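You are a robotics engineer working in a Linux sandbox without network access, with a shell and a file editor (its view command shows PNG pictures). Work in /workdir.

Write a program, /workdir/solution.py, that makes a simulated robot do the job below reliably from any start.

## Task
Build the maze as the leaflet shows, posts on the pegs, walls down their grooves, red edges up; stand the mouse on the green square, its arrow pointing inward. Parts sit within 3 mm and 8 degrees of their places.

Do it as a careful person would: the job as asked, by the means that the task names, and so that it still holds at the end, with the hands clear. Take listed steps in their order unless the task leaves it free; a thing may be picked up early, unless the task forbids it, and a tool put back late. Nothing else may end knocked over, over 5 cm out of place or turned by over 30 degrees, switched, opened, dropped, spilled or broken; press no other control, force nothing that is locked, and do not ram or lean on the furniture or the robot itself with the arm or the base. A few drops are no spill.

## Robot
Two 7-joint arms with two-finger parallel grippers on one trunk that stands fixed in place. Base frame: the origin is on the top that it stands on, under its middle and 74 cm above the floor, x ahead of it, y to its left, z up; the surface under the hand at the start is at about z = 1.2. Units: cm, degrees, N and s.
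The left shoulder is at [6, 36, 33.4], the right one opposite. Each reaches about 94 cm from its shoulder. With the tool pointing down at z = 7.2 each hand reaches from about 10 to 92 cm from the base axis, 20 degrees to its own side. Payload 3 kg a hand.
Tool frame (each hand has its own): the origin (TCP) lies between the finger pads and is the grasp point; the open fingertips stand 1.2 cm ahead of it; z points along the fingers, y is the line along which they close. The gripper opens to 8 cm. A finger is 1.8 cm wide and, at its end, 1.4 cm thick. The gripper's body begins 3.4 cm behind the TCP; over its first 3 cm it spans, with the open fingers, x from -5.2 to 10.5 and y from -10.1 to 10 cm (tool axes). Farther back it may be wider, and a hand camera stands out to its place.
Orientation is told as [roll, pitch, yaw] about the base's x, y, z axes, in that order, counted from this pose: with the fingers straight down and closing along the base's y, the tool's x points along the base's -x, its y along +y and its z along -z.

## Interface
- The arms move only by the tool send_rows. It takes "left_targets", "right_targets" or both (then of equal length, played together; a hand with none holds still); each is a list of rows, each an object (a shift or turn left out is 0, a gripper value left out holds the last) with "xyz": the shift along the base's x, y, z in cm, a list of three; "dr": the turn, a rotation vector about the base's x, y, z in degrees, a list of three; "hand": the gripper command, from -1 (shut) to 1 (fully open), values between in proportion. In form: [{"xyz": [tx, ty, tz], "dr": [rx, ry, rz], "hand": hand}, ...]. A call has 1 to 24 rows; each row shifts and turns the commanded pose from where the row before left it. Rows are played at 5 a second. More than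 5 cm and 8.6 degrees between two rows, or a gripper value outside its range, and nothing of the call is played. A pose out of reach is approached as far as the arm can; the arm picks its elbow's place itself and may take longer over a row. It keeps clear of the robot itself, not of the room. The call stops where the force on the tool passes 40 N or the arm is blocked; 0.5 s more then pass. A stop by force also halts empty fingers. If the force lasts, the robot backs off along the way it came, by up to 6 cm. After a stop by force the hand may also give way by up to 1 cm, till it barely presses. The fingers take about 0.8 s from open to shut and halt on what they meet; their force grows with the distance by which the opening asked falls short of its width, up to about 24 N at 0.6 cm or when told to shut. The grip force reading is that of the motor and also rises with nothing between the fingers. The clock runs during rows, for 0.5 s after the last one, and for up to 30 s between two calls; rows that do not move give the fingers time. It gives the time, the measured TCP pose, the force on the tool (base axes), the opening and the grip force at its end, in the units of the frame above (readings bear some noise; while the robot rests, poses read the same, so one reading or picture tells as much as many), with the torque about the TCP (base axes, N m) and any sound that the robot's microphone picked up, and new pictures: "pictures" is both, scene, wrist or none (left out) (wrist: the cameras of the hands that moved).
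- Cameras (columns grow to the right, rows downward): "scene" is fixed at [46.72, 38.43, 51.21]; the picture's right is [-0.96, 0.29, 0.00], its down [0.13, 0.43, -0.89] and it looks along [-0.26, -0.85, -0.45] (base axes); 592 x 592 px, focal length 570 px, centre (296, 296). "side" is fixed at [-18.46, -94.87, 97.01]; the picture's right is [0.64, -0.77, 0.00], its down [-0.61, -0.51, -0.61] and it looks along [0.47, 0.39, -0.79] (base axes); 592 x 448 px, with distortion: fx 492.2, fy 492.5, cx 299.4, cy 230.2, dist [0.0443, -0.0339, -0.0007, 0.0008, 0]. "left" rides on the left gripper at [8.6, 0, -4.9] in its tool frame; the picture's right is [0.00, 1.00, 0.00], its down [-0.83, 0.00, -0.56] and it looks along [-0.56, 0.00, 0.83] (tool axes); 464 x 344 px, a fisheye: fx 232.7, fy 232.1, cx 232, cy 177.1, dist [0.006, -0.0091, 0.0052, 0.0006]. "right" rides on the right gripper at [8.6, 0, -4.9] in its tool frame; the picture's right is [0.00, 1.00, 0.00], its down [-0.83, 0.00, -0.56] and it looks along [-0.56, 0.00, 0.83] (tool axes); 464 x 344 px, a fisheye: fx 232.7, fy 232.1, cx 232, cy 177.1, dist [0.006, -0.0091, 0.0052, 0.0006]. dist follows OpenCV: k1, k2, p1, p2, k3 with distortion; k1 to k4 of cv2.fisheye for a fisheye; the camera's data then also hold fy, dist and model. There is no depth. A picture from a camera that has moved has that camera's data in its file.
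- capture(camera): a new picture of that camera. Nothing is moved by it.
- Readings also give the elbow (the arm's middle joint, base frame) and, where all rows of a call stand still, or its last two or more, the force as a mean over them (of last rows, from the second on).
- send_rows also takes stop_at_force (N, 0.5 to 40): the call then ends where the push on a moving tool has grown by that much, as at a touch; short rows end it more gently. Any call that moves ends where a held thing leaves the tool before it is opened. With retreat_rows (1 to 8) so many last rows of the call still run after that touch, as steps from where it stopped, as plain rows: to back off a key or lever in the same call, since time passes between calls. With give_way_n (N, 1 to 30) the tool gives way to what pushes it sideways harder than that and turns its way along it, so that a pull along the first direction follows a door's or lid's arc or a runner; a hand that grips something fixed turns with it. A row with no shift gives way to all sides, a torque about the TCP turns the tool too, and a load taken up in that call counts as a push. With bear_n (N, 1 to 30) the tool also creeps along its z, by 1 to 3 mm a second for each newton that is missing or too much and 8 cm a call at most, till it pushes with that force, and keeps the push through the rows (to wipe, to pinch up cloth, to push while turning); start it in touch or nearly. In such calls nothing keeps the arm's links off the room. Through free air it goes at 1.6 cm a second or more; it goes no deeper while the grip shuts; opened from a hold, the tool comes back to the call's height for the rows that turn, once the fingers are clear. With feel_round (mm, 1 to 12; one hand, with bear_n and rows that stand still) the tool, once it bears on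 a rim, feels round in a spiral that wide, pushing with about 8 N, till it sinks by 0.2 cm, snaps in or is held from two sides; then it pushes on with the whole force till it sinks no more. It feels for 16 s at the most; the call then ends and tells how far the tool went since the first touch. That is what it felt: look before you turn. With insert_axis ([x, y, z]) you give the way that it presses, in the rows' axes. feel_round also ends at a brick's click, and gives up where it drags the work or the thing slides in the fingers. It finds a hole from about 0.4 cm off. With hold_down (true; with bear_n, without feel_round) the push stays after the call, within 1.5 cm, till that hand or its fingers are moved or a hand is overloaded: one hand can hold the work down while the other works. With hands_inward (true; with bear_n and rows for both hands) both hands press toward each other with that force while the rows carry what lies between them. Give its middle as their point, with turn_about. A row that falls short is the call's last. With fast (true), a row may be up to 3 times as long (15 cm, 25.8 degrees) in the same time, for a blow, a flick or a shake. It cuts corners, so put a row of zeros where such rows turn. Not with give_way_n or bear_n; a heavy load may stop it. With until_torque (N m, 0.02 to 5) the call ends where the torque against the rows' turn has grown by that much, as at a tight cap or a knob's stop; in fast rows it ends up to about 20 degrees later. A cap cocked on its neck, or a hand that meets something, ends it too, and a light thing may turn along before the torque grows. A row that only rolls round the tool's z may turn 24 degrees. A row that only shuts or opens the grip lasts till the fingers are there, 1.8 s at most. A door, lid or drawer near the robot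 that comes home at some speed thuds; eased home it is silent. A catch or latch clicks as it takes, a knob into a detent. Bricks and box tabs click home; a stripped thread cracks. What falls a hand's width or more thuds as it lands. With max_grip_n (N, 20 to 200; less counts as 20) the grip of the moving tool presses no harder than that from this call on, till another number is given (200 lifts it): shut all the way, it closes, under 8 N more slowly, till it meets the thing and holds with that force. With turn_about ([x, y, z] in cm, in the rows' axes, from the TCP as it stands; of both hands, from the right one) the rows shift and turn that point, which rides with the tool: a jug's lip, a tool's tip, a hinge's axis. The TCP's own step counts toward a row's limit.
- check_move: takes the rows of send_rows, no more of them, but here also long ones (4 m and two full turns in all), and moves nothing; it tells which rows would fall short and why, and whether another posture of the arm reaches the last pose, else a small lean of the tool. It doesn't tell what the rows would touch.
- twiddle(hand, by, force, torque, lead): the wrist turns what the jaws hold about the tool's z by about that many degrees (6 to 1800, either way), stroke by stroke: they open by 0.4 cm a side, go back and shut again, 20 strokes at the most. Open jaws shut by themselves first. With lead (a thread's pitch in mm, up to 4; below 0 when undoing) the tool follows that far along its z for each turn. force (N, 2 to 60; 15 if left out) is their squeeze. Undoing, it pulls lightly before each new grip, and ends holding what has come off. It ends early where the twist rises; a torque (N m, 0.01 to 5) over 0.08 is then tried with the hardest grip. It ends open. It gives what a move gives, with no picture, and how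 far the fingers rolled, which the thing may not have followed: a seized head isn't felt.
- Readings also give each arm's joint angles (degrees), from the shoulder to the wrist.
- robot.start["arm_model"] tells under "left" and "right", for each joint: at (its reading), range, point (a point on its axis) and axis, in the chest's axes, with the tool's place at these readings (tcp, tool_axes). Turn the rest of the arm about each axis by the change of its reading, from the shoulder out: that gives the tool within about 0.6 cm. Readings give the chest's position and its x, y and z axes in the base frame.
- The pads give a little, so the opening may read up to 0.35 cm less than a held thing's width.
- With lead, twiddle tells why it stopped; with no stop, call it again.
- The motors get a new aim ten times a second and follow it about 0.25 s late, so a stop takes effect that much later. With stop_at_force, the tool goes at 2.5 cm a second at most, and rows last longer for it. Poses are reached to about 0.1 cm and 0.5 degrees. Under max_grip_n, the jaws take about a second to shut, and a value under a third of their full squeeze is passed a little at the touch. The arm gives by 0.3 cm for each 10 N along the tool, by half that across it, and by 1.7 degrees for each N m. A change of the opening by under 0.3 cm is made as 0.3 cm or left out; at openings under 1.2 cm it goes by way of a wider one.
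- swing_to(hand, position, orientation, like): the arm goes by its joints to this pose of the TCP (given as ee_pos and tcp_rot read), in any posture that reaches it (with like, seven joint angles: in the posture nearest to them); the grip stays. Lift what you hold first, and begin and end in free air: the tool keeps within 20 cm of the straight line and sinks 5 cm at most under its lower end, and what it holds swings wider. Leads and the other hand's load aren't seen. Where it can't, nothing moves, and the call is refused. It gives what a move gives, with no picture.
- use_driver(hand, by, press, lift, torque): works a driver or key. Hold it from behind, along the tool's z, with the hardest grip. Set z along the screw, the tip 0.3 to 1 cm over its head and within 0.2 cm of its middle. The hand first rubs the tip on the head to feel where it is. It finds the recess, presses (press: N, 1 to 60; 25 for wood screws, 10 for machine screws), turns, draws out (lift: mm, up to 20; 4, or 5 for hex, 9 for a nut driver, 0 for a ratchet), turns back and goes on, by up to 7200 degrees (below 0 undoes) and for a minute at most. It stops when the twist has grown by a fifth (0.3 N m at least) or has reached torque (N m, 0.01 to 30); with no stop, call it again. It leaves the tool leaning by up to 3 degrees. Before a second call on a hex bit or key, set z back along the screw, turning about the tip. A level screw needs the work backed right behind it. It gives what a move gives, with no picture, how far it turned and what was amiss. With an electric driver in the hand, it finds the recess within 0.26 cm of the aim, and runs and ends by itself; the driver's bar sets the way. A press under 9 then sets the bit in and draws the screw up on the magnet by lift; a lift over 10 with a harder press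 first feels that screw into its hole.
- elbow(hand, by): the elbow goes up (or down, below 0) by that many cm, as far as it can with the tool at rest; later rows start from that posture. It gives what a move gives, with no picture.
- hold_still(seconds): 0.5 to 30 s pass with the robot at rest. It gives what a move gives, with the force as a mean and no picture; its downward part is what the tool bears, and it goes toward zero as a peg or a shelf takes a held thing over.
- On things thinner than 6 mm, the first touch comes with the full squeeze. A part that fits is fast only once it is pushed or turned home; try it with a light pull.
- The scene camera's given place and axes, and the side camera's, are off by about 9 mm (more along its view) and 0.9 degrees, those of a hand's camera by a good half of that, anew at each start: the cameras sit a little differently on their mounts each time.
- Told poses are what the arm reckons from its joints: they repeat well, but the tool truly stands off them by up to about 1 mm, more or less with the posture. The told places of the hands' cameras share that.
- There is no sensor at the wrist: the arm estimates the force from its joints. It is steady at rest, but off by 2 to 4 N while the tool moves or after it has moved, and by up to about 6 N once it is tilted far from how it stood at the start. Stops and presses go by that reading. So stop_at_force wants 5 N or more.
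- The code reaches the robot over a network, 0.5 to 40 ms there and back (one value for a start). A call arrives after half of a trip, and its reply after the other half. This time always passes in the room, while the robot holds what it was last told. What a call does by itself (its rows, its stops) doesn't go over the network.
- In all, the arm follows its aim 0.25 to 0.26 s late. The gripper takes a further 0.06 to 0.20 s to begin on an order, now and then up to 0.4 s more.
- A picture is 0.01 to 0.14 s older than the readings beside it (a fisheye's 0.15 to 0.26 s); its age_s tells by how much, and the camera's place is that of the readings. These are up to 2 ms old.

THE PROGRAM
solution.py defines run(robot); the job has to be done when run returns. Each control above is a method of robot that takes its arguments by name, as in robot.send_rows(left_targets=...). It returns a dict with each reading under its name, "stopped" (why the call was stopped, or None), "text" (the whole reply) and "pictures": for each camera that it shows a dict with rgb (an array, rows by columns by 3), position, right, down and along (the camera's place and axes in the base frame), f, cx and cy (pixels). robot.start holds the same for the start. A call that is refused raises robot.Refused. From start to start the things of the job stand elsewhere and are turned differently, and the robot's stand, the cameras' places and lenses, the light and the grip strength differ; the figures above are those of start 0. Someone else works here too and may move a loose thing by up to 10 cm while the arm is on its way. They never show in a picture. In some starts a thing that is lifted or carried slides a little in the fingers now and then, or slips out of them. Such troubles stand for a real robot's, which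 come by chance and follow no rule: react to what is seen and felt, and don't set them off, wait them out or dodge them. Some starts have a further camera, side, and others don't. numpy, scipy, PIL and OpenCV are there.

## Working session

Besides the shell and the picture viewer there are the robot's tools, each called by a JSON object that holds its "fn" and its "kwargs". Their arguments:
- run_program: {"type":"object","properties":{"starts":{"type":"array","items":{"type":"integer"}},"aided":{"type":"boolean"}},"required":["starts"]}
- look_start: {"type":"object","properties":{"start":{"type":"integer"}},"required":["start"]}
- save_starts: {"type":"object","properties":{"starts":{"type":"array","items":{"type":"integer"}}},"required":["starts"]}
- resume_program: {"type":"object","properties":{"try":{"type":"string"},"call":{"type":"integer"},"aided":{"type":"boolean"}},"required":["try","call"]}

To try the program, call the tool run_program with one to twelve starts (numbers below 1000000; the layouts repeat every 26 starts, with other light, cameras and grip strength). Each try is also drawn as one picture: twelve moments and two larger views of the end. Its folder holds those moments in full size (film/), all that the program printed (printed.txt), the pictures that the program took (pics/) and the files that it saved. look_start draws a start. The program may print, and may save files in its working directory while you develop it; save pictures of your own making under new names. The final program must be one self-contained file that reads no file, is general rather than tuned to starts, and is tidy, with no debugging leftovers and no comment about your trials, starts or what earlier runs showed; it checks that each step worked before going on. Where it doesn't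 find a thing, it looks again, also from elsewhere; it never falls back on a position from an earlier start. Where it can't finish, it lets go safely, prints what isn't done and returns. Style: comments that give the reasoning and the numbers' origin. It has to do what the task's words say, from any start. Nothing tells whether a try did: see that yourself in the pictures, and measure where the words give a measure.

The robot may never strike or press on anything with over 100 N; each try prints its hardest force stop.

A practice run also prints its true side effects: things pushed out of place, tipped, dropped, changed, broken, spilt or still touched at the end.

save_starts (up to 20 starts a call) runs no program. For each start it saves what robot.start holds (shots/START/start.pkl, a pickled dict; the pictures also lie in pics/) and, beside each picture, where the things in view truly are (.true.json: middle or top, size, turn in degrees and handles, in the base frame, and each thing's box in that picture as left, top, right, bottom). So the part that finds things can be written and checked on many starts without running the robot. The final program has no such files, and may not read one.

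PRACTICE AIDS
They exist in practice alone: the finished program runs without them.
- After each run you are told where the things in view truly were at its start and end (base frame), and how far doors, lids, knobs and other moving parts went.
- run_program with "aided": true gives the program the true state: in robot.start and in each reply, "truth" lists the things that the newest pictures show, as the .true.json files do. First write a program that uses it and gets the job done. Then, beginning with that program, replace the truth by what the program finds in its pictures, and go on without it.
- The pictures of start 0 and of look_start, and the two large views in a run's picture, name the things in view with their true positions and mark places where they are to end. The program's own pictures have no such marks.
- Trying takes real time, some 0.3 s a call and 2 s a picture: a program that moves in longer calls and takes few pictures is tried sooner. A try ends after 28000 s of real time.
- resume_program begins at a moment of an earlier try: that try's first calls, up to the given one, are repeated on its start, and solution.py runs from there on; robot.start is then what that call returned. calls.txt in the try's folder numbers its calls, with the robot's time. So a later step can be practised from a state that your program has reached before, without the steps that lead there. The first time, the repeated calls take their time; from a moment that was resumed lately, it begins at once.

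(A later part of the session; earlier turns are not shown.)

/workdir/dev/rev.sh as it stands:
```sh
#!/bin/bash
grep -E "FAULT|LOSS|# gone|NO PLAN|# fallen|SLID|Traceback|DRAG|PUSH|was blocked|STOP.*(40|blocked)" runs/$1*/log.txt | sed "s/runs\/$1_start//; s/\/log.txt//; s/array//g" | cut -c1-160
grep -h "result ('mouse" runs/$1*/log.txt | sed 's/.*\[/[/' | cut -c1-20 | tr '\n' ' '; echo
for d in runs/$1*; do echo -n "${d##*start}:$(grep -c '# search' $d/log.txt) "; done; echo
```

{"fn": "run_program", "kwargs": {"starts": [1041,1050,1052,1053,1054,1055,1056,1057,1058,1059,1060,1061]}}

```text
start 1041: the program ran to its end; ended at 652 s after 509 calls; force stops 0; side effects: none; picture: runs/043_start1041/film.png
truly, at the start (base frame, cm): maze post middle [44.6, -68.7, 1.8], turned 136.0 degrees; maze post middle [27.7, 9.9, 1.8], turned 32.0 degrees; maze post middle [62.3, -66.6, 1.8], turned 107.0 degrees; maze post middle [31.4, 5.4, 1.8], turned 47.0 degrees; maze post middle [19.5, -80.8, 1.8], turned -136.0 degrees; maze post middle [26.7, -13.8, 1.8], turned -78.0 degrees; maze wall middle [35.0, -14.5, 1.8], turned -41.0 degrees; maze wall middle [11.0, -57.7, 1.8], turned -72.0 degrees; maze wall middle [47.1, -11.3, 1.8], turned 12.0 degrees; maze wall middle [29.9, -74.5, 1.8], turned 122.0 degrees; maze wall middle [51.4, -5.0, 1.8], turned -11.0 degrees; maze wall middle [14.3, -80.9, 1.8], turned 78.0 degrees; maze wall middle [26.0, -7.1, 1.8], turned 63.0 degrees; maze wall middle [40.4, -73.6, 1.8], turned 86.0 degrees; maze wall middle [40.6, 1.4, 1.8], turned -150.0 degrees; robot mouse middle [40.2, -87.8, 1.1], turned -97.0 degrees
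truly, at the end (base frame, cm): maze post middle [31.6, -38.6, 3.0], turned 179.0 degrees; maze post middle [41.2, -38.6, 3.0], turned 90.0 degrees; maze post middle [41.2, -48.2, 3.0], turned 1.0 degrees; maze post middle [31.6, -29.0, 3.0], turned 0.0 degrees; maze post middle [31.6, -48.2, 3.0], turned -90.0 degrees; maze post middle [41.2, -29.0, 3.0], turned -90.0 degrees; maze wall middle [22.0, -43.4, 3.0], turned 90.0 degrees; maze wall middle [22.0, -53.1, 3.0], turned -90.0 degrees; maze wall middle [31.6, -53.0, 3.0], turned -90.0 degrees; maze wall middle [26.8, -29.0, 3.0], turned -180.0 degrees; maze wall middle [41.2, -43.3, 3.0], turned 90.0 degrees; maze wall middle [36.5, -29.1, 3.0], turned 180.0 degrees; maze wall middle [22.0, -33.7, 3.0], turned 90.0 degrees; maze wall middle [46.1, -48.2, 3.0], turned 0.0 degrees; maze wall middle [36.5, -38.6, 3.0], turned -180.0 degrees; robot mouse middle [26.8, -24.2, 2.3], turned -90.0 degrees

start 1050: the program ran to its end; ended at 623 s after 477 calls; force stops 0; side effects: none; picture: runs/043_start1050/film.png
truly, at the start (base frame, cm): maze post middle [52.2, -78.1, 1.8], turned -73.0 degrees; maze post middle [16.6, -49.3, 1.8], turned -116.0 degrees; maze post middle [9.5, -66.7, 1.8], turned 4.0 degrees; maze post middle [46.3, -3.6, 1.8], turned -52.0 degrees; maze post middle [13.0, -71.6, 1.8], turned 107.0 degrees; maze post middle [48.9, -13.6, 1.8], turned 159.0 degrees; maze wall middle [19.2, -24.3, 1.8], turned -23.0 degrees; maze wall middle [42.4, -79.8, 1.8], turned 100.0 degrees; maze wall middle [33.0, -22.3, 1.8], turned -37.0 degrees; maze wall middle [12.9, -82.0, 1.8], turned 134.0 degrees; maze wall middle [32.6, -11.6, 1.8], turned -166.0 degrees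; maze wall middle [60.8, -75.4, 1.8], turned 59.0 degrees; maze wall middle [44.4, -25.2, 1.8], turned -164.0 degrees; maze wall middle [23.3, -87.5, 1.8], turned 43.0 degrees; maze wall middle [42.7, -12.5, 1.8], turned 120.0 degrees; robot mouse middle [33.0, -82.5, 1.1], turned -28.0 degrees
truly, at the end (base frame, cm): maze post middle [31.6, -39.0, 3.0], turned -1.0 degrees; maze post middle [41.2, -58.2, 3.0], turned 177.0 degrees; maze post middle [41.2, -48.6, 3.0], turned 91.0 degrees; maze post middle [31.6, -48.6, 3.0], turned -90.0 degrees; maze post middle [41.2, -39.0, 3.0], turned 0.0 degrees; maze post middle [31.6, -58.2, 3.0], turned 0.0 degrees; maze wall middle [22.0, -63.0, 3.0], turned -90.0 degrees; maze wall middle [36.3, -48.6, 3.0], turned -180.0 degrees; maze wall middle [22.0, -43.8, 3.0], turned -90.0 degrees; maze wall middle [46.1, -58.3, 3.0], turned -180.0 degrees; maze wall middle [31.6, -62.9, 3.0], turned 90.0 degrees; maze wall middle [22.0, -53.4, 3.0], turned 90.0 degrees; maze wall middle [36.4, -39.0, 3.0], turned -180.0 degrees; maze wall middle [41.3, -53.4, 3.0], turned 90.0 degrees; maze wall middle [26.8, -39.0, 3.0], turned 0.0 degrees; robot mouse middle [26.8, -34.3, 2.3], turned -90.0 degrees

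start 1052: the program ran to its end; ended at 646 s after 483 calls; force stops 0; side effects: none; picture: runs/043_start1052/film.png
truly, at the start (base frame, cm): maze post middle [22.5, -52.2, 1.8], turned -88.0 degrees; maze post middle [16.6, -6.0, 1.8], turned 12.0 degrees; maze post middle [41.7, -61.9, 1.8], turned 117.0 degrees; maze post middle [34.7, 2.8, 1.8], turned -9.0 degrees; maze post middle [43.8, -55.6, 1.8], turned -111.0 degrees; maze post middle [24.8, 8.6, 1.8], turned 149.0 degrees; maze wall middle [9.1, 11.9, 1.8], turned -130.0 degrees; maze wall middle [58.5, -54.1, 1.8], turned 31.0 degrees; maze wall middle [12.7, 1.2, 1.8], turned 130.0 degrees; maze wall middle [15.7, -54.0, 1.8], turned -15.0 degrees; maze wall middle [27.1, -0.1, 1.8], turned -105.0 degrees; maze wall middle [14.9, -63.0, 1.8], turned 63.0 degrees; maze wall middle [53.0, 2.6, 1.8], turned 20.0 degrees; maze wall middle [51.8, -66.9, 1.8], turned 21.0 degrees; maze wall middle [48.5, -2.6, 1.8], turned -175.0 degrees; robot mouse middle [28.9, -68.9, 1.1], turned -5.0 degrees
truly, at the end (base frame, cm): maze post middle [41.2, -19.0, 3.0], turned -5.0 degrees; maze post middle [41.2, -28.6, 3.0], turned 2.0 degrees; maze post middle [31.6, -19.0, 3.0], turned -180.0 degrees; maze post middle [31.6, -28.6, 3.0], turned -90.0 degrees; maze post middle [41.2, -38.2, 3.0], turned 90.0 degrees; maze post middle [31.6, -38.2, 3.0], turned 90.0 degrees; maze wall middle [26.8, -19.0, 3.0], turned 180.0 degrees; maze wall middle [36.3, -18.9, 3.0], turned -180.0 degrees; maze wall middle [22.1, -23.8, 3.0], turned -90.0 degrees; maze wall middle [22.0, -43.0, 3.0], turned -90.0 degrees; maze wall middle [46.1, -38.2, 3.0], turned 180.0 degrees; maze wall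 middle [31.6, -43.0, 3.0], turned 90.0 degrees; maze wall middle [22.0, -33.4, 3.0], turned -90.0 degrees; maze wall middle [41.3, -33.5, 3.0], turned -90.0 degrees; maze wall middle [36.5, -28.6, 3.0], turned 180.0 degrees; robot mouse middle [26.8, -14.2, 2.3], turned -90.0 degrees

start 1053: the program ran to its end; ended at 647 s after 497 calls; force stops 0; side effects: none; picture: runs/043_start1053/film.png
truly, at the start (base frame, cm): maze post middle [56.8, -46.6, 1.8], turned -58.0 degrees; maze post middle [8.8, 7.2, 1.8], turned 137.0 degrees; maze post middle [37.4, -42.2, 1.8], turned 49.0 degrees; maze post middle [38.2, 6.9, 1.8], turned -7.0 degrees; maze post middle [47.9, -45.4, 1.8], turned -101.0 degrees; maze post middle [21.2, 7.4, 1.8], turned -118.0 degrees; maze wall middle [47.0, 12.5, 1.8], turned 40.0 degrees; maze wall middle [28.4, -56.3, 1.8], turned 140.0 degrees; maze wall middle [10.6, 14.1, 1.8], turned 164.0 degrees; maze wall middle [12.7, -65.0, 1.8], turned -171.0 degrees; maze wall middle [41.4, 24.3, 1.8], turned -53.0 degrees; maze wall middle [9.0, -50.5, 1.8], turned 162.0 degrees; maze wall middle [33.9, 15.5, 1.8], turned -88.0 degrees; maze wall middle [50.6, -56.7, 1.8], turned 136.0 degrees; maze wall middle [26.3, 11.9, 1.8], turned 79.0 degrees; robot mouse middle [36.5, -66.1, 1.1], turned 175.0 degrees
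truly, at the end (base frame, cm): maze post middle [41.2, -9.0, 3.0], turned -91.0 degrees; maze post middle [41.2, -18.6, 3.0], turned 90.0 degrees; maze post middle [31.6, -9.0, 3.0], turned 90.0 degrees; maze post middle [31.6, -28.2, 3.0], turned -90.0 degrees; maze post middle [41.2, -28.2, 3.0], turned -90.0 degrees; maze post middle [31.6, -18.6, 3.0], turned 178.0 degrees; maze wall middle [41.2, -23.3, 3.0], turned 90.0 degrees; maze wall middle [36.4, -8.9, 3.0], turned -180.0 degrees; maze wall middle [22.0, -33.0, 3.0], turned -90.0 degrees; maze wall middle [22.0, -23.4, 3.0], turned -90.0 degrees; maze wall middle [36.4, -18.6, 3.0], turned -180.0 degrees; maze wall middle [22.0, -13.8, 3.0], turned -90.0 degrees; maze wall middle [46.1, -28.2, 3.0], turned -180.0 degrees; maze wall middle [26.9, -9.0, 3.0], turned 0.0 degrees; maze wall middle [31.6, -32.9, 3.0], turned -90.0 degrees; robot mouse middle [26.8, -4.0, 2.3], turned -90.0 degrees

start 1054: the program ran to its end; ended at 885 s after 633 calls; force stops 0; side effects: none; picture: runs/043_start1054/film.png
truly, at the start (base frame, cm): maze post middle [36.0, -80.8, 1.8], turned -68.0 degrees; maze post middle [26.2, 1.1, 1.8], turned 53.0 degrees; maze post middle [32.4, -62.7, 1.8], turned -133.0 degrees; maze post middle [11.0, -25.2, 1.8], turned -166.0 degrees; maze post middle [38.8, -88.0, 1.8], turned -127.0 degrees; maze post middle [13.3, -15.1, 1.8], turned -154.0 degrees; maze wall middle [19.3, -10.0, 1.8], turned -107.0 degrees; maze wall middle [6.3, -72.9, 1.8], turned -62.0 degrees; maze wall middle [11.1, 4.1, 1.8], turned 11.0 degrees; maze wall middle [17.3, -74.9, 1.8], turned 137.0 degrees; maze wall middle [51.1, -3.2, 1.8], turned -151.0 degrees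; maze wall middle [55.1, -72.7, 1.8], turned -31.0 degrees; maze wall middle [35.0, -3.8, 1.8], turned -32.0 degrees; maze wall middle [24.3, -73.3, 1.8], turned 100.0 degrees; maze wall middle [44.3, -11.9, 1.8], turned -117.0 degrees; robot mouse middle [15.8, -59.7, 1.1], turned -20.0 degrees
truly, at the end (base frame, cm): maze post middle [31.6, -38.6, 3.0], turned 0.0 degrees; maze post middle [31.6, -48.2, 3.0], turned 0.0 degrees; maze post middle [41.2, -48.2, 3.0], turned -93.0 degrees; maze post middle [41.2, -29.0, 3.0], turned 89.0 degrees; maze post middle [31.6, -29.0, 3.0], turned -177.0 degrees; maze post middle [41.2, -38.6, 3.0], turned -177.0 degrees; maze wall middle [22.0, -33.8, 3.0], turned -90.0 degrees; maze wall middle [22.0, -43.4, 3.0], turned -90.0 degrees; maze wall middle [22.0, -53.0, 3.0], turned -90.0 degrees; maze wall middle [36.5, -28.9, 3.0], turned -180.0 degrees; maze wall middle [41.3, -43.4, 3.0], turned -90.0 degrees; maze wall middle [36.4, -38.6, 3.0], turned 0.0 degrees; maze wall middle [26.7, -29.0, 3.0], turned -180.0 degrees; maze wall middle [31.7, -53.0, 3.0], turned 90.0 degrees; maze wall middle [46.1, -48.3, 3.0], turned -180.0 degrees; robot mouse middle [26.8, -24.2, 2.3], turned -90.0 degrees

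start 1055: the program ran to its end; ended at 819 s after 587 calls; force stops 0; side effects: none; picture: runs/043_start1055/film.png
truly, at the start (base frame, cm): maze post middle [27.2, -52.5, 1.8], turned 139.0 degrees; maze post middle [58.0, 0.4, 1.8], turned -37.0 degrees; maze post middle [21.1, -57.2, 1.8], turned 23.0 degrees; maze post middle [39.9, 11.9, 1.8], turned -61.0 degrees; maze post middle [36.3, -52.0, 1.8], turned 134.0 degrees; maze post middle [28.8, 16.2, 1.8], turned 97.0 degrees; maze wall middle [8.8, -11.7, 1.8], turned -39.0 degrees; maze wall middle [58.0, -57.3, 1.8], turned 85.0 degrees; maze wall middle [23.4, 3.6, 1.8], turned 106.0 degrees; maze wall middle [50.2, -70.1, 1.8], turned -149.0 degrees; maze wall middle [44.6, 1.2, 1.8], turned -81.0 degrees; maze wall middle [11.4, -62.9, 1.8], turned 117.0 degrees; maze wall middle [59.3, 8.7, 1.8], turned 155.0 degrees; maze wall middle [30.7, -58.5, 1.8], turned -2.0 degrees; maze wall middle [31.5, 2.8, 1.8], turned -4.0 degrees; robot mouse middle [21.2, -79.2, 1.1], turned 93.0 degrees
truly, at the end (base frame, cm): maze post middle [41.2, -28.6, 3.0], turned 180.0 degrees; maze post middle [41.2, -19.0, 3.0], turned 180.0 degrees; maze post middle [41.2, -38.2, 3.0], turned 90.0 degrees; maze post middle [31.6, -38.2, 3.0], turned -90.0 degrees; maze post middle [31.6, -19.0, 3.0], turned -179.0 degrees; maze post middle [31.6, -28.6, 3.0], turned 1.0 degrees; maze wall middle [36.5, -19.0, 3.0], turned 180.0 degrees; maze wall middle [22.0, -42.9, 3.0], turned 90.0 degrees; maze wall middle [26.9, -19.1, 3.0], turned 180.0 degrees; maze wall middle [46.1, -38.2, 3.0], turned 180.0 degrees; maze wall middle [41.2, -33.5, 3.0], turned -90.0 degrees; maze wall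 middle [22.1, -23.8, 3.0], turned -90.0 degrees; maze wall middle [36.5, -28.6, 3.0], turned 180.0 degrees; maze wall middle [22.0, -33.4, 3.0], turned -90.0 degrees; maze wall middle [31.6, -43.0, 3.0], turned -90.0 degrees; robot mouse middle [26.8, -14.1, 2.3], turned -90.0 degrees

start 1056: the program ran to its end; ended at 852 s after 582 calls; force stops 0; side effects: none; picture: runs/043_start1056/film.png
truly, at the start (base frame, cm): maze post middle [12.3, -3.7, 1.8], turned -129.0 degrees; maze post middle [38.9, 41.8, 1.8], turned 137.0 degrees; maze post middle [56.1, -25.2, 1.8], turned -89.0 degrees; maze post middle [39.1, 25.6, 1.8], turned 106.0 degrees; maze post middle [51.6, -45.5, 1.8], turned 178.0 degrees; maze post middle [24.2, 28.1, 1.8], turned -168.0 degrees; maze wall middle [47.4, 42.9, 1.8], turned 131.0 degrees; maze wall middle [20.6, -19.8, 1.8], turned -173.0 degrees; maze wall middle [14.1, 18.9, 1.8], turned -97.0 degrees; maze wall middle [26.0, -43.9, 1.8], turned 65.0 degrees; maze wall middle [16.8, 35.0, 1.8], turned -98.0 degrees; maze wall middle [21.5, -29.4, 1.8], turned -50.0 degrees; maze wall middle [46.2, 23.8, 1.8], turned 158.0 degrees; maze wall middle [40.7, -28.4, 1.8], turned -68.0 degrees; maze wall middle [6.5, 15.3, 1.8], turned 12.0 degrees; robot mouse middle [34.2, -28.7, 1.1], turned 8.0 degrees
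truly, at the end (base frame, cm): maze post middle [41.2, 1.4, 3.0], turned 0.0 degrees; maze post middle [41.2, -8.2, 3.0], turned -91.0 degrees; maze post middle [41.2, 11.0, 3.0], turned 0.0 degrees; maze post middle [31.6, 11.0, 3.0], turned -93.0 degrees; maze post middle [31.6, -8.2, 3.0], turned 0.0 degrees; maze post middle [31.6, 1.4, 3.0], turned 179.0 degrees; maze wall middle [41.3, -3.3, 3.0], turned 90.0 degrees; maze wall middle [31.6, -13.0, 3.0], turned -90.0 degrees; maze wall middle [46.1, -8.2, 3.0], turned 180.0 degrees; maze wall middle [36.4, 10.9, 3.0], turned 0.0 degrees; maze wall middle [22.0, -3.4, 3.0], turned 90.0 degrees; maze wall middle [22.0, -13.0, 3.0], turned 90.0 degrees; maze wall middle [26.7, 11.0, 3.0], turned 0.0 degrees; maze wall middle [36.3, 1.3, 3.0], turned -180.0 degrees; maze wall middle [22.0, 6.2, 3.0], turned -90.0 degrees; robot mouse middle [26.8, 15.8, 2.3], turned -90.0 degrees

start 1057: the program ran to its end; ended at 899 s after 624 calls; force stops 0; side effects: none; picture: runs/043_start1057/film.png
truly, at the start (base frame, cm): maze post middle [37.2, -57.0, 1.8], turned -76.0 degrees; maze post middle [26.1, 16.0, 1.8], turned -33.0 degrees; maze post middle [46.0, -56.6, 1.8], turned -85.0 degrees; maze post middle [17.3, -12.3, 1.8], turned -71.0 degrees; maze post middle [25.3, -53.7, 1.8], turned -54.0 degrees; maze post middle [11.9, -3.4, 1.8], turned 63.0 degrees; maze wall middle [17.2, 16.6, 1.8], turned 160.0 degrees; maze wall middle [57.8, -56.7, 1.8], turned 17.0 degrees; maze wall middle [31.7, 3.1, 1.8], turned 14.0 degrees; maze wall middle [35.4, -46.1, 1.8], turned 90.0 degrees; maze wall middle [15.9, 27.1, 1.8], turned 8.0 degrees; maze wall middle [31.9, -68.7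, 1.8], turned -118.0 degrees; maze wall middle [8.9, 9.7, 1.8], turned -169.0 degrees; maze wall middle [48.4, -49.0, 1.8], turned 125.0 degrees; maze wall middle [46.4, 23.2, 1.8], turned -136.0 degrees; robot mouse middle [19.1, -60.2, 1.1], turned 53.0 degrees
truly, at the end (base frame, cm): maze post middle [41.2, -28.2, 3.0], turned 0.0 degrees; maze post middle [31.6, -18.6, 3.0], turned -90.0 degrees; maze post middle [31.6, -28.2, 3.0], turned -90.0 degrees; maze post middle [41.2, -18.6, 3.0], turned 180.0 degrees; maze post middle [31.6, -9.0, 3.0], turned 94.0 degrees; maze post middle [41.2, -9.0, 3.0], turned -3.0 degrees; maze wall middle [46.0, -28.2, 3.0], turned 0.0 degrees; maze wall middle [41.2, -23.3, 3.0], turned 90.0 degrees; maze wall middle [22.0, -13.9, 3.0], turned -90.0 degrees; maze wall middle [36.4, -8.9, 3.0], turned 180.0 degrees; maze wall middle [22.0, -23.5, 3.0], turned 90.0 degrees; maze wall middle [26.8, -9.0, 3.0], turned 0.0 degrees; maze wall middle [22.0, -33.0, 3.0], turned -90.0 degrees; maze wall middle [31.5, -33.0, 3.0], turned 90.0 degrees; maze wall middle [36.4, -18.6, 3.0], turned 0.0 degrees; robot mouse middle [26.7, -4.1, 2.3], turned -90.0 degrees

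start 1058: the program ran to its end; ended at 619 s after 455 calls; force stops 0; side effects: none; picture: runs/043_start1058/film.png
truly, at the start (base frame, cm): maze post middle [32.5, -95.4, 1.8], turned -40.0 degrees; maze post middle [24.4, -1.1, 1.8], turned 82.0 degrees; maze post middle [6.6, -54.7, 1.8], turned -41.0 degrees; maze post middle [30.7, -7.9, 1.8], turned 160.0 degrees; maze post middle [25.3, -86.1, 1.8], turned 9.0 degrees; maze post middle [54.0, -18.5, 1.8], turned -71.0 degrees; maze wall middle [31.3, -13.4, 1.8], turned 149.0 degrees; maze wall middle [15.0, -79.4, 1.8], turned 158.0 degrees; maze wall middle [21.0, -14.7, 1.8], turned -151.0 degrees; maze wall middle [11.4, -85.0, 1.8], turned 21.0 degrees; maze wall middle [4.9, -20.5, 1.8], turned 31.0 degrees; maze wall middle [34.4, -83.2, 1.8], turned 125.0 degrees; maze wall middle [36.1, -24.0, 1.8], turned -160.0 degrees; maze wall middle [48.8, -79.4, 1.8], turned 81.0 degrees; maze wall middle [44.2, -19.2, 1.8], turned -92.0 degrees; robot mouse middle [26.2, -76.9, 1.1], turned -144.0 degrees
truly, at the end (base frame, cm): maze post middle [31.6, -48.6, 3.0], turned -4.0 degrees; maze post middle [41.2, -39.0, 3.0], turned -180.0 degrees; maze post middle [41.2, -58.2, 3.0], turned -2.0 degrees; maze post middle [41.2, -48.6, 3.0], turned 0.0 degrees; maze post middle [31.6, -39.0, 3.0], turned 90.0 degrees; maze post middle [31.6, -58.2, 3.0], turned 90.0 degrees; maze wall middle [22.0, -43.8, 3.0], turned 90.0 degrees; maze wall middle [26.9, -38.9, 3.0], turned -180.0 degrees; maze wall middle [22.0, -53.4, 3.0], turned 90.0 degrees; maze wall middle [46.0, -58.3, 3.0], turned 0.0 degrees; maze wall middle [22.0, -63.0, 3.0], turned -90.0 degrees; maze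 wall middle [41.2, -53.4, 3.0], turned -90.0 degrees; maze wall middle [31.6, -62.9, 3.0], turned 90.0 degrees; maze wall middle [36.5, -48.7, 3.0], turned -180.0 degrees; maze wall middle [36.4, -39.0, 3.0], turned -180.0 degrees; robot mouse middle [26.9, -34.3, 2.3], turned -90.0 degrees

start 1059: the program ran to its end; ended at 810 s after 578 calls; force stops 0; side effects: none; picture: runs/043_start1059/film.png
truly, at the start (base frame, cm): maze post middle [18.3, -61.5, 1.8], turned 24.0 degrees; maze post middle [21.1, -4.4, 1.8], turned 58.0 degrees; maze post middle [36.3, -76.4, 1.8], turned 12.0 degrees; maze post middle [10.5, -15.2, 1.8], turned 46.0 degrees; maze post middle [24.4, -73.4, 1.8], turned -80.0 degrees; maze post middle [17.5, -13.1, 1.8], turned 71.0 degrees; maze wall middle [26.0, 17.2, 1.8], turned 130.0 degrees; maze wall middle [18.8, -31.9, 1.8], turned -109.0 degrees; maze wall middle [29.9, -0.6, 1.8], turned -124.0 degrees; maze wall middle [49.3, -60.0, 1.8], turned -95.0 degrees; maze wall middle [4.0, 6.9, 1.8], turned -178.0 degrees; maze wall middle [34.0, -63.6, 1.8], turned 35.0 degrees; maze wall middle [51.3, -1.1, 1.8], turned 51.0 degrees; maze wall middle [20.6, -68.0, 1.8], turned -5.0 degrees; maze wall middle [41.4, 5.2, 1.8], turned 34.0 degrees; robot mouse middle [12.5, -59.1, 1.1], turned 3.0 degrees
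truly, at the end (base frame, cm): maze post middle [41.2, -28.6, 3.0], turned 90.0 degrees; maze post middle [31.6, -28.6, 3.0], turned -5.0 degrees; maze post middle [31.6, -19.0, 3.0], turned -91.0 degrees; maze post middle [41.2, -19.0, 3.0], turned -180.0 degrees; maze post middle [31.6, -38.2, 3.0], turned -90.0 degrees; maze post middle [41.2, -38.2, 3.0], turned 0.0 degrees; maze wall middle [46.0, -38.2, 3.0], turned 0.0 degrees; maze wall middle [22.0, -23.8, 3.0], turned 90.0 degrees; maze wall middle [41.2, -33.5, 3.0], turned -90.0 degrees; maze wall middle [26.9, -19.0, 3.0], turned 0.0 degrees; maze wall middle [22.0, -43.0, 3.0], turned 90.0 degrees; maze wall middle [36.5, -19.0, 3.0], turned -180.0 degrees; maze wall middle [31.6, -43.0, 3.0], turned -90.0 degrees; maze wall middle [22.0, -33.4, 3.0], turned 90.0 degrees; maze wall middle [36.4, -28.7, 3.0], turned 0.0 degrees; robot mouse middle [26.7, -14.0, 2.3], turned -89.0 degrees

start 1060: the program ran to its end; ended at 598 s after 463 calls; force stops 0; side effects: none; picture: runs/043_start1060/film.png
truly, at the start (base frame, cm): maze post middle [28.9, -66.3, 1.8], turned -17.0 degrees; maze post middle [30.2, -1.9, 1.8], turned -53.0 degrees; maze post middle [24.1, -67.1, 1.8], turned -70.0 degrees; maze post middle [25.6, 10.6, 1.8], turned -65.0 degrees; maze post middle [31.3, -79.6, 1.8], turned -106.0 degrees; maze post middle [16.4, -13.2, 1.8], turned -172.0 degrees; maze wall middle [35.3, -7.8, 1.8], turned -85.0 degrees; maze wall middle [17.2, -61.5, 1.8], turned 104.0 degrees; maze wall middle [38.5, -6.0, 1.8], turned -88.0 degrees; maze wall middle [40.0, -84.0, 1.8], turned 94.0 degrees; maze wall middle [9.2, -19.6, 1.8], turned -97.0 degrees; maze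 wall middle [56.0, -66.7, 1.8], turned -107.0 degrees; maze wall middle [45.7, -4.3, 1.8], turned 37.0 degrees; maze wall middle [37.4, -64.5, 1.8], turned 148.0 degrees; maze wall middle [55.4, -8.8, 1.8], turned -102.0 degrees; robot mouse middle [12.4, -74.4, 1.1], turned -77.0 degrees
truly, at the end (base frame, cm): maze post middle [41.2, -38.6, 3.0], turned 91.0 degrees; maze post middle [31.6, -29.0, 3.0], turned -90.0 degrees; maze post middle [31.6, -48.2, 3.0], turned 0.0 degrees; maze post middle [41.2, -29.0, 3.0], turned 0.0 degrees; maze post middle [31.6, -38.6, 3.0], turned -90.0 degrees; maze post middle [41.2, -48.2, 3.0], turned 90.0 degrees; maze wall middle [36.4, -29.0, 3.0], turned -180.0 degrees; maze wall middle [22.0, -33.8, 3.0], turned -90.0 degrees; maze wall middle [31.6, -53.0, 3.0], turned 90.0 degrees; maze wall middle [36.4, -38.7, 3.0], turned 180.0 degrees; maze wall middle [22.0, -53.0, 3.0], turned 90.0 degrees; maze wall middle [22.0, -43.4, 3.0], turned -90.0 degrees; maze wall middle [41.2, -43.5, 3.0], turned 90.0 degrees; maze wall middle [46.0, -48.3, 3.0], turned 0.0 degrees; maze wall middle [26.7, -29.0, 3.0], turned -180.0 degrees; robot mouse middle [26.8, -24.3, 2.3], turned -90.0 degrees

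start 1061: the program ran to its end; ended at 626 s after 455 calls; force stops 0; side effects: none; picture: runs/043_start1061/film.png
truly, at the start (base frame, cm): maze post middle [23.2, -80.8, 1.8], turned 0.0 degrees; maze post middle [32.4, -20.4, 1.8], turned -19.0 degrees; maze post middle [22.5, -74.8, 1.8], turned 48.0 degrees; maze post middle [45.6, -9.3, 1.8], turned -161.0 degrees; maze post middle [6.3, -61.0, 1.8], turned -112.0 degrees; maze post middle [22.5, -16.2, 1.8], turned 68.0 degrees; maze wall middle [7.4, -10.4, 1.8], turned 83.0 degrees; maze wall middle [33.6, -72.9, 1.8], turned -164.0 degrees; maze wall middle [42.6, -25.6, 1.8], turned 3.0 degrees; maze wall middle [40.1, -84.3, 1.8], turned 114.0 degrees; maze wall middle [60.0, -17.3, 1.8], turned -144.0 degrees; maze wall middle [53.9, -73.1, 1.8], turned -162.0 degrees; maze wall middle [17.4, -20.6, 1.8], turned -73.0 degrees; maze wall middle [53.8, -81.2, 1.8], turned -37.0 degrees; maze wall middle [35.4, -15.3, 1.8], turned 4.0 degrees; robot mouse middle [7.9, -73.1, 1.1], turned -42.0 degrees
truly, at the end (base frame, cm): maze post middle [31.6, -39.0, 3.0], turned 90.0 degrees; maze post middle [41.2, -39.0, 3.0], turned -90.0 degrees; maze post middle [31.6, -58.2, 3.0], turned 0.0 degrees; maze post middle [31.6, -48.6, 3.0], turned -180.0 degrees; maze post middle [41.2, -58.2, 3.0], turned -5.0 degrees; maze post middle [41.2, -48.6, 3.0], turned -1.0 degrees; maze wall middle [22.1, -63.0, 3.0], turned 90.0 degrees; maze wall middle [46.0, -58.3, 3.0], turned -180.0 degrees; maze wall middle [36.4, -39.0, 3.0], turned 0.0 degrees; maze wall middle [41.3, -53.3, 3.0], turned -90.0 degrees; maze wall middle [22.0, -53.4, 3.0], turned 90.0 degrees; maze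 wall middle [31.7, -63.0, 3.0], turned -90.0 degrees; maze wall middle [22.0, -43.8, 3.0], turned 90.0 degrees; maze wall middle [36.4, -48.6, 3.0], turned 0.0 degrees; maze wall middle [26.8, -39.0, 3.0], turned 0.0 degrees; robot mouse middle [26.8, -34.2, 2.3], turned -90.0 degrees
```

```bash
cd /workdir; bash dev/rev.sh 043 2>&1 | cut -c1-150; grep -hE "STOP" runs/0{38,39,40,43}*/log.txt | sed -E 's/.*STOP //; s/[0-9.]+/N/g' | cut -c1-90 | sort | uniq -c | sort -rn | head; grep -nE "STOP.*(40|force)" runs/0[23]*/log.txt | grep -v "grown" | grep swing | cut -c1-260 | head -8
```

```text
1041:  # LOSS a wall slipped out of the fingers [ 51.3  -5.    5.1   0.    0.2 -11.3]
1041:  # FAULT the fingers did not close on the mouse
1041:  # gone mouse [ 40.2 -87.9   1. ]
1041:  # FAULT a mouse is no longer where it was
1041:  # held [ 0.13  0.22 -0.47  1.01 -0.04  0.09] 0.09 0.79 SLID
1053:  # FAULT the post has been moved
1054:  # LOSS a post slipped out of the fingers [ 36.7 -63.3   9.1  -3.3  -5.4 119.2]
1054:  # fallen post [ 31.67 -62.97   0.8 ] [ 0. -1. -0.] area 5.3 shares [0.46, 0.5, 0.58, 0.67]
1054:  # FAULT the post has been moved
1054:  # gone post [ 31.7 -63.    0.8]
1054:  # FAULT a post is no longer where it was
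1054:  # fallen post [ 32.43 -71.77   0.8 ] [0. 1. 0.] area 6.1 shares [0.68, 0.71, 0.52, 0.57]
1054:  # held [ 0.28  0.15  0.08 -0.09 -5.05  0.06] 0.77 0.95 SLID
1054:  # held [ 0.02  0.03 -0.24 -0.   -1.6   0.01] 0.72 0.91 SLID
1054:  # held [-0.18  0.16 -0.04 -0.06  1.27 -0.1 ] 0.76 0.92 SLID
1055:  # LOSS a post slipped out of the fingers [ 56.   -0.2  11.5   2.8  -0.1 -16.7]
1055:  # fallen post [52.18 12.79  0.92] [ 0.03 -1.   -0.  ] area 6.0 shares [0.49, 0.52, 0.73, 0.71]
1055:  # held [ 0.    0.1  -0.23 -0.01 -4.02  0.01] 0.72 0.91 SLID
1056:  # LOSS a post slipped out of the fingers [ 48.4  -9.6  13.1   2.7 -21.8  46.7]
1056:  # fallen post [38.78 -3.64  2.  ] [ 0.  1. -0.] area 4.4 shares [0.77, 0.78, 0.56, 0.6]
1056:  # held [ 0.1  -0.03 -1.5  -0.06 -0.29 -0.01] 0.15 0.85 SLID
1056:  # FAULT the wall does not show in the fingers as it should
1056:  # PLAN ('wall', (2, 0), (3, 0)) left wall [16.6 35.   1.8] ('PUSH', ([ 1.8, 12.6,  0. ]), ([ 16.7,  27.6,   3.4,  -9.3,  60.6, -15.2])) 5.82 re
1056:  # gone wall [16.7 35.   1.8]
1057:    517.9 r rows [44.45, -54.38, 5.19] [-0.6, 60.0, 89.9] F[-0.8, 2.4, 3.0] w1.94 g0.1 j[72, 70, -59, 152, 9, 9, -75] STOP stopped in row 8 (righ
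1057:  # FAULT the fingers met something on their way down to a wall
1057:    525.4 r rows [44.41, -54.41, 3.54] [-0.4, 59.7, 90.2] F[0.4, 2.2, 3.9] w1.94 g0.1 j[70, 71, -57, 150, 6, 8, -71] STOP stopped in row 8 (right
1057:  # FAULT the fingers met something on their way down to a wall
1057:  # FAULT the wall cannot be taken as planned
1057:  # FAULT the fingers did not close on the wall
1057:  # held [ 0.18 -0.05 -0.35  0.05 -6.24 -0.77] 0.62 0.82 SLID
1059:  # held [-0.01  0.04 -1.87  0.2   0.86  0.05] 0.2 0.9 SLID
1059:  # FAULT the wall cannot be taken as planned
1059:  # FAULT the wall cannot be taken as planned
1059:  # FAULT the wall cannot be taken as planned
1059:  # PLAN ('wall', (2, 0), (3, 0)) left wall [ 18.9 -31.6   1.8] ('DRAG', ([-0.6, 12. ,  0. ]), ([ 19.6, -29.8,   5.1,  -1. ,  40. ,   2.9])) 6.39
1059:  # gone wall [ 18.9 -31.6   1.8]
1060:  # FAULT the fingers did not close on the mouse
1060:  # gone mouse [ 12.4 -74.3   1. ]
1060:  # FAULT a mouse is no longer where it was
[ 0.    0.03 -0.   - [ 0.01 -0.05 -0.   - [ 0.02 -0.05 -0.     [-0.01  0.1   0.     [ 0.04  0.04 -0.     [0.01 0.1  0.   0.01 [-0.03  0.06  0.   - [ 0
1041:6 1050:4 1052:4 1053:3 1054:5 1055:5 1056:6 1057:4 1058:4 1059:5 1060:4 1061:3 
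    689 stopped in row N (right hand): the force on the tool changed by as much as was asked; the 
     94 stopped in row N (left hand): the force on the tool changed by as much as was asked; the c
     69 stopped in row N (right hand): it sank and bears again, or is held from two sides; the com
     11 stopped (right hand): the held thing left the tool; the commanded pose is now the measured
      6 stopped in row N (right hand): the held thing left the tool; the commanded pose is now the
      2 stopped in row N (right hand): the arm was blocked (forearm on something outside); the com
      2 stopped in row N (left hand): the held thing left the tool; the commanded pose is now the 
      2 stopped in row N (left hand): it sank and bears again, or is held from two sides; the comm
      2 stopped (left hand): the held thing left the tool; the commanded pose is now the measured 
runs/021_start0/log.txt:385:    681.2 l swing(35) [28.9, 38.69, 9.02] [7.5, 25.0, 143.4] F[-5.4, 8.3, 3.2] w4.03 g0.7 j[69, -34, -89, 165, 136, -12, -17] STOP stopped (left hand): the force on the tool passed its limit at 40 N (the readings are from after the 
```

```bash
cd /workdir && awk '/PLAN/{p=$0} {t=$1+0; if(t>0) T=t} T>495 && T<640' runs/043_start1057/log.txt | grep -vE "seen|view v|TEXT|sight board|adjust" | cut -c1-165 | sed 's/^ *//' | head -60; grep "# leaflet" runs/043_start1057/log.txt
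```

```text
496.6 r rows [44.38, -58.73, 4.38] [0.3, -21.7, 89.8] F[-3.1, -0.2, -0.7] w0.94 g31.0 j[-16, 24, -17, 135, 39, 42, -157] 
499.5 r rows [44.37, -58.72, 2.76] [0.4, -21.7, 90.2] F[-1.5, 0.3, -0.4] w0.94 g30.7 j[-17, 27, -16, 134, 41, 40, -159] STOP stopped in row 12 (right hand): the 
# set down [-0.013  0.018  0.013]
501.7 r rows [44.47, -58.74, 2.77] [0.4, -21.7, 90.2] F[-2.2, -0.2, -0.5] w1.66 g0.1 j[-17, 27, -16, 134, 41, 40, -159] 
503.0 r rows [44.42, -58.75, 8.28] [0.4, -21.7, 90.2] F[-2.3, -2.1, -1.3] w1.66 g0.0 j[-15, 18, -19, 137, 34, 45, -153] 
503.7 r rows [44.37, -58.75, 9.28] [0.4, -21.7, 90.2] F[-1.8, -1.5, -1.2] w1.66 g0.1 j[-15, 16, -19, 137, 33, 46, -152] 
# PLAN ('wall', (3, 0), (4, 0)) right wall [ 44.3 -58.7   1.8] ([3.9, 0.0, 3.0], [0.0, 1.0, 0.0], 60, 0, 0) 7.06 direct short 2.0
505.5 r rows [44.39, -58.76, 9.28] [0.4, -21.7, 90.2] F[-1.7, -1.5, -1.0] w1.94 g0.1 j[-15, 16, -19, 137, 33, 46, -152] 
509.7 r swing(3) [59.54, -52.9, 17.24] [-0.9, 27.0, 88.3] F[0.0, 0.6, 2.9] w1.94 g0.0 j[52, 33, -65, 129, 5, 31, -100] 
510.7 r swing(3) [49.31, -55.01, 7.8] [6.0, 31.1, 82.4] F[0.3, 2.4, 3.5] w1.94 g0.0 j[51, 42, -60, 140, 13, 25, -97] 
511.9 r swing(3) [39.98, -56.86, 9.69] [3.4, 44.3, 77.7] F[-0.8, 2.9, 3.7] w1.94 g0.1 j[67, 49, -70, 156, 11, 19, -87] 
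513.0 r swing(3) [44.32, -50.77, 9.5] [-0.2, 60.1, 89.8] F[-0.6, 3.6, 3.2] w1.94 g0.1 j[83, 66, -66, 155, 9, 18, -77] 
# again [-0. -0. -0.  0.  0.  0.] 1.0
515.1 r rows [44.17, -52.97, 6.2] [0.0, 60.2, 90.3] F[-0.7, 2.7, 3.8] w1.94 g0.0 j[76, 69, -60, 153, 9, 12, -75] 
517.9 r rows [44.45, -54.38, 5.19] [-0.6, 60.0, 89.9] F[-0.8, 2.4, 3.0] w1.94 g0.1 j[72, 70, -59, 152, 9, 9, -75] STOP stopped in row 8 (right hand): the arm was
519.2 r rows [44.25, -50.97, 9.5] [-0.5, 59.9, 89.9] F[-0.3, 2.2, 3.2] w1.94 g0.0 j[82, 65, -66, 155, 7, 16, -76] 
# FAULT the fingers met something on their way down to a wall
# PLAN ('wall', (3, 0), (4, 0)) right wall [ 44.2 -58.8   1.8] ([3.9, 0.0, 3.0], [0.0, 1.0, 0.0], 60, 0, 0) 10.07 direct short 2.0
520.4 r rows [44.25, -50.99, 9.48] [0.4, 59.9, 90.7] F[0.1, 2.2, 3.9] w1.94 g0.0 j[82, 65, -66, 155, 7, 17, -76] 
521.2 r swing(1) [44.25, -50.98, 9.49] [0.4, 59.9, 90.6] F[0.2, 2.5, 3.8] w1.94 g0.1 j[82, 64, -66, 155, 6, 17, -75] 
# again [ 0.  0. -0.  0.  0.  0.] 1.0
523.2 r rows [44.13, -52.97, 6.29] [-0.6, 60.1, 89.8] F[-0.2, 3.5, 3.2] w1.94 g0.0 j[76, 68, -61, 153, 6, 11, -73] 
525.4 r rows [44.41, -54.41, 3.54] [-0.4, 59.7, 90.2] F[0.4, 2.2, 3.9] w1.94 g0.1 j[70, 71, -57, 150, 6, 8, -71] STOP stopped in row 8 (right hand): the arm was 
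526.9 r rows [44.14, -50.98, 9.36] [0.0, 60.0, 90.2] F[0.4, 2.9, 2.5] w1.94 g0.2 j[82, 64, -66, 155, 4, 16, -74] 
# FAULT the fingers met something on their way down to a wall
# PLAN ('wall', (3, 0), (4, 0)) right wall [ 44.3 -58.8   1.8] ([0.0, 0.0, 2.8], [0.0, 1.0, 0.0], 0, 0, 0) 0.28 relay
535.9 r rows [44.15, -50.98, 9.33] [0.0, 60.0, 90.1] F[0.4, 3.1, 2.3] w1.94 g0.0 j[82, 64, -66, 155, 4, 16, -74] 
537.9 r swing(4) [56.74, -56.75, 12.29] [-4.9, 26.1, 92.1] F[-0.6, 1.4, 1.1] w1.94 g0.0 j[43, 35, -57, 136, 16, 14, -115] 
539.3 r swing(3) [44.22, -58.76, 9.28] [-0.1, 0.0, 90.4] F[0.7, 0.5, 0.7] w1.94 g0.0 j[23, 18, -48, 146, 33, 25, -145] 
# again [ 0.  0. -0.  0.  0.  0.] 1.0
541.3 r rows [44.25, -58.81, 6.08] [0.0, 0.0, 90.4] F[-1.3, 0.2, -0.5] w1.94 g0.2 j[16, 23, -40, 144, 41, 22, -151] 
543.2 r rows [44.32, -58.8, 2.78] [0.0, 0.0, 90.0] F[-1.9, 0.5, 0.3] w1.94 g0.1 j[10, 29, -32, 142, 48, 20, -156] 
544.4 r rows [44.31, -58.8, 2.79] [0.0, 0.0, 90.0] F[-1.7, 0.6, 0.7] w0.97 g30.8 j[10, 29, -32, 142, 48, 20, -156] 
545.9 r rows [44.14, -58.8, 9.25] [0.0, 0.0, 90.0] F[-1.8, -1.2, 0.6] w0.94 g31.1 j[22, 18, -48, 146, 32, 25, -144] 
# PUT AWAY right wall
553.4 r swing(0) [58.93, -35.77, 31.78] [-37.4, -28.0, 96.2] F[-1.7, -0.3, -2.8] w0.94 g31.0 j[50, -18, -50, 144, 52, 18, -135] 
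555.0 r swing(9) [52.07, -17.77, 19.81] [-11.0, -21.0, 129.1] F[-1.6, -1.9, -1.1] w0.94 g30.9 j[60, 4, -43, 137, 40, 44, -140] 
556.5 r swing(3) [53.32, -4.17, 19.0] [-4.2, -16.0, 109.0] F[-0.3, -1.5, -0.8] w0.97 g30.9 j[59, 14, -28, 126, 36, 38, -104] 
558.2 r swing(3) [40.62, 8.3, 9.59] [14.7, -0.4, 96.4] F[-1.4, -0.3, -1.1] w0.97 g31.0 j[78, 32, -30, 115, 33, 53, -69] 
559.8 r swing(2) [44.26, 25.34, 9.3] [0.0, 0.2, 90.0] F[-0.3, 0.5, 0.2] w0.97 g30.8 j[79, 52, -28, 82, 27, 53, -46] 
# held [-0.04  0.13 -0.01 -0.03  0.01  0.15] 0.55 0.57 
563.8 r rows [44.47, 25.35, 4.35] [-0.1, -0.3, 89.9] F[-1.3, -0.5, 0.0] w0.97 g31.6 j[77, 57, -25, 80, 28, 49, -46] 
566.8 r rows [44.44, 25.43, 2.81] [-0.1, -0.2, 89.9] F[-1.5, -0.3, 1.3] w0.97 g30.8 j[76, 58, -24, 79, 28, 48, -46] STOP stopped in row 13 (right hand): the forc
# set down [0.041 0.041 0.003]
568.2 r rows [44.45, 25.43, 2.81] [-0.1, -0.2, 89.9] F[-1.2, -0.2, 0.6] w1.66 g0.0 j[76, 58, -24, 79, 28, 48, -46] 
569.5 r rows [44.35, 25.38, 8.33] [-0.1, -0.2, 89.9] F[-2.4, 0.0, -1.1] w1.66 g0.0 j[78, 52, -26, 82, 26, 52, -45] 
570.3 r rows [44.45, 25.37, 9.35] [-0.1, -0.2, 89.9] F[-1.9, -0.3, -0.5] w1.66 g0.1 j[78, 51, -26, 82, 25, 52, -45] 
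# PLAN ('wall', (3, 0), (4, 0)) right wall [44.3 25.3  1.8] ([3.9, 0.0, 3.0], [0.0, 1.0, 0.0], 60, 0, 0) 7.23 direct short 2.0
572.1 r rows [44.45, 25.38, 9.33] [-0.1, -0.2, 89.9] F[-1.9, -0.4, -0.2] w1.94 g0.1 j[78, 51, -26, 82, 25, 52, -45] 
575.3 r swing(2) [48.24, 31.92, 16.59] [-12.8, -19.9, 91.7] F[-1.7, -2.0, -1.9] w1.94 g0.1 j[72, 48, -18, 82, 22, 30, -44] 
577.0 r swing(1) [42.16, 28.04, 11.19] [30.7, -17.5, 41.1] F[0.2, -2.3, -1.5] w1.94 g0.0 j[42, 44, 20, 98, 37, 21, -25] 
578.5 r swing(0) [58.37, 23.31, 14.21] [48.9, 12.9, -2.8] F[-3.3, -1.3, -0.2] w1.94 g0.1 j[22, 53, 30, 84, 44, 28, 8] 
579.8 r swing(0) [56.3, 27.26, 16.26] [56.7, 9.2, -11.0] F[-2.3, -2.0, -1.6] w1.94 g0.1 j[14, 60, 50, 88, 38, 4, 8] 
581.1 r swing(0) [43.54, 29.85, 12.78] [51.8, 40.0, -22.0] F[-2.2, -2.4, -2.1] w1.94 g0.1 j[9, 71, 66, 99, 46, -5, 21] 
582.2 r swing(2) [32.4, 30.43, 16.64] [25.1, 65.7, -50.6] F[-2.5, -2.2, -1.9] w1.94 g0.0 j[5, 81, 81, 108, 57, -14, 30] 
584.2 r swing(1) [44.26, 17.61, 9.51] [0.5, 60.0, -89.6] F[-2.1, -3.2, -2.3] w1.94 g0.0 j[-13, 85, 79, 115, 60, -21, 34] 
# again [-0.  0. -0. -0. -0. -0.] 1.0
586.2 r rows [44.37, 19.49, 6.26] [-0.5, 60.1, -90.4] F[-2.9, -2.9, -2.2] w1.94 g0.0 j[-9, 88, 76, 110, 58, -19, 34] 
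589.1 r rows [44.45, 21.3, 2.96] [-0.5, 60.1, -90.5] F[-1.6, -0.8, -2.3] w1.94 g0.1 j[-5, 92, 74, 104, 55, -18, 34] 
590.0 r rows [44.45, 21.3, 2.98] [0.2, 60.1, -89.6] F[-1.4, -1.0, -0.6] w0.94 g31.6 j[-5, 92, 74, 104, 55, -18, 34] 
  # leaflet [17.83  0.16  0.   -0.   -0.    0.07] 1.0
```

```bash
cd /workdir && export OMP_NUM_THREADS=1 && grep -h "was blocked" runs/0[234]*/log.txt | sed -E 's/ F\[.*j\[/ j[/; s/STOP.*blocked//; s/; the comm.*//' | cut -c1-170; head -30 dev/dry.py; grep "# adjust" runs/043_start1057/log.txt | tail -1 | cut -c1-70
```

```text
    773.5 l rows [34.37, 16.27, 12.63] [0.5, 59.4, -160.4] j[-1, -2, 57, 165, -95, 55, -18]  (arm near the robot's body)
    774.3 l rows [34.38, 16.28, 12.64] [0.5, 59.4, -160.4] j[-1, -2, 57, 165, -95, 55, -18]  (arm near the robot's body)
    775.1 l rows [34.37, 16.28, 12.64] [0.5, 59.4, -160.4] j[-1, -2, 57, 165, -95, 55, -18]  (arm near the robot's body)
    775.9 l rows [34.37, 16.28, 12.64] [0.5, 59.4, -160.4] j[-1, -2, 57, 165, -95, 55, -18]  (arm near the robot's body)
    776.7 l rows [34.38, 16.28, 12.63] [0.4, 59.4, -160.4] j[-1, -2, 57, 165, -95, 55, -18]  (arm near the robot's body)
    777.6 l rows [34.33, 16.3, 12.58] [0.5, 59.4, -160.4] j[-1, -1, 57, 165, -95, 56, -18]  (arm near the robot's body)
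    1001.9 l swing(19) [17.27, 28.68, 9.84] [0.5, 59.1, -80.9] j[143, -52, -103, 163, -55, 100, 30]  (hand on the robot's body)
  # FAULT the left arm was stopped in a swing: stopped (left hand): the arm was blocked (hand on the robot's body)
    359.3 l rows [34.07, 61.24, 13.39] [44.0, 15.6, -19.0] j[-116, -52, 91, 170, -40, -14, 1]  (arm near the robot's body)
    364.1 l rows [30.15, 61.05, 10.04] [39.3, 30.6, -28.7] j[-118, -61, 99, 171, -44, -17, -4]  (arm near the robot's body)
    369.9 l rows [26.49, 60.92, 8.33] [32.4, 49.0, -41.4] j[-114, -70, 106, 172, -47, -13, -8]  (arm near the robot's body)
    371.7 l swing(33) [23.49, 63.21, 7.47] [34.8, 67.7, -39.8] j[-117, -72, 114, 166, -66, 6, 9]  (arm near the robot's body)
  # skip the left arm was stopped in a swing: stopped (left hand): the arm was blocked (arm near the robot's body)
    563.5 l rows [30.35, 18.15, 7.53] [1.8, 31.5, -178.0] j[91, 1, -55, 166, -128, 21, -17]  (arm near the robot's body)
    606.0 l rows [25.27, 10.83, 17.46] [28.8, 55.2, -158.1] j[-1, -64, 82, 166, -124, -7, 40]  (arm near the robot's body)
    607.7 l rows [25.79, 10.48, 17.88] [32.0, 56.4, -154.9] j[-1, -66, 83, 165, -123, -7, 40]  (arm near the robot's body)
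    608.5 l rows [25.79, 10.49, 17.88] [32.0, 56.4, -154.9] j[-1, -66, 83, 165, -123, -7, 40]  (arm near the robot's body)
    609.2 l rows [25.79, 10.48, 17.88] [32.0, 56.4, -154.9] j[-1, -66, 83, 165, -123, -7, 40]  (arm near the robot's body)
    677.9 r rows [44.45, -46.87, 6.83] [0.3, -21.8, -179.9] j[-51, 20, 35, 140, -24, 48, -176]  (forearm on something outside)
    682.6 r rows [44.69, -46.99, 4.39] [0.9, -21.3, -180.0] j[-49, 24, 32, 139, -29, 45, -172]  (forearm on something outside)
    623.5 r rows [49.0, -42.99, 3.45] [0.0, -21.0, -179.7] j[-40, 29, 30, 132, -26, 46, -170]  (forearm on something outside)
  # FAULT the right arm was blocked on its way down
    517.9 r rows [44.45, -54.38, 5.19] [-0.6, 60.0, 89.9] j[72, 70, -59, 152, 9, 9, -75]  (forearm on something outside)
    525.4 r rows [44.41, -54.41, 3.54] [-0.4, 59.7, 90.2] j[70, 71, -57, 150, 6, 8, -71]  (forearm on something outside)
import sys; sys.path.insert(0,'dev')
from feas import *
LEAF={}
try: LEAF=eval(open('dev/leaf.txt').read())
except Exception: pass
def setup(i):
    P=world(i); room=P.room
    last=[P.arms[0]]; P.last=last; P.handicap=lambda arm: 0.3*(arm is not last[0])
    for arm in P.arms: arm.reading=dict(arm.reading); arm.reading[arm.side+'_joint angles']=list(room.parked(arm))
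    if i in LEAF: room.leaflet=room.board@flat(*LEAF[i])
    else:
        ys=[(inv(room.board)@p.frame)[1,3] for p in room.loose if (inv(room.board)@p.frame)[0,3]>17]
        room.leaflet=room.board@shift(18,min([0]+[y-25 for y in ys if y>0])+max([0]+[y+25 for y in ys if y<0]))
    return P
if __name__=='__main__':
  for i in map(int,sys.argv[1:]):
    P=setup(i); room=P.room; t0=time.time(); n=0
    try:
      for step in LEAFLET:
        for slot in P.order(step):
            for k in range(5):
                c=next((m for m in P.moves(slot) if m.part),None)
                if c is None: raise Failed('none')
                n+=1; arm=P.last[0]=c.fetch.arm
                room.loose.remove(c.part); to=None
                if c.grip is None:
                    print(i,slot,'PUSH' if c.beside else 'DRAG',arm.side,c.part.kind,c.part.frame[:2,3].round(1),c.stroke.round(1),untwist(c.fetch.end@DOWN).round(1),'%.1f'%c.cost,flush=True)
                    room.loose.append(Loose(c.part.kind,pose(place=c.stroke*(1-0.7*c.beside/norm(c.stroke)))@c.part.frame)); continue
                if not c.bring:
                    arm.held=Held(c.grip,c.grip.width,c.grip.holding); to=P.staging(arm,np.eye(4),slot); arm.held=None
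  # adjust [ 3.6300e+01 -1.8659e+01  0.0000e+00  0.0000e+00  0.0000e+0
```

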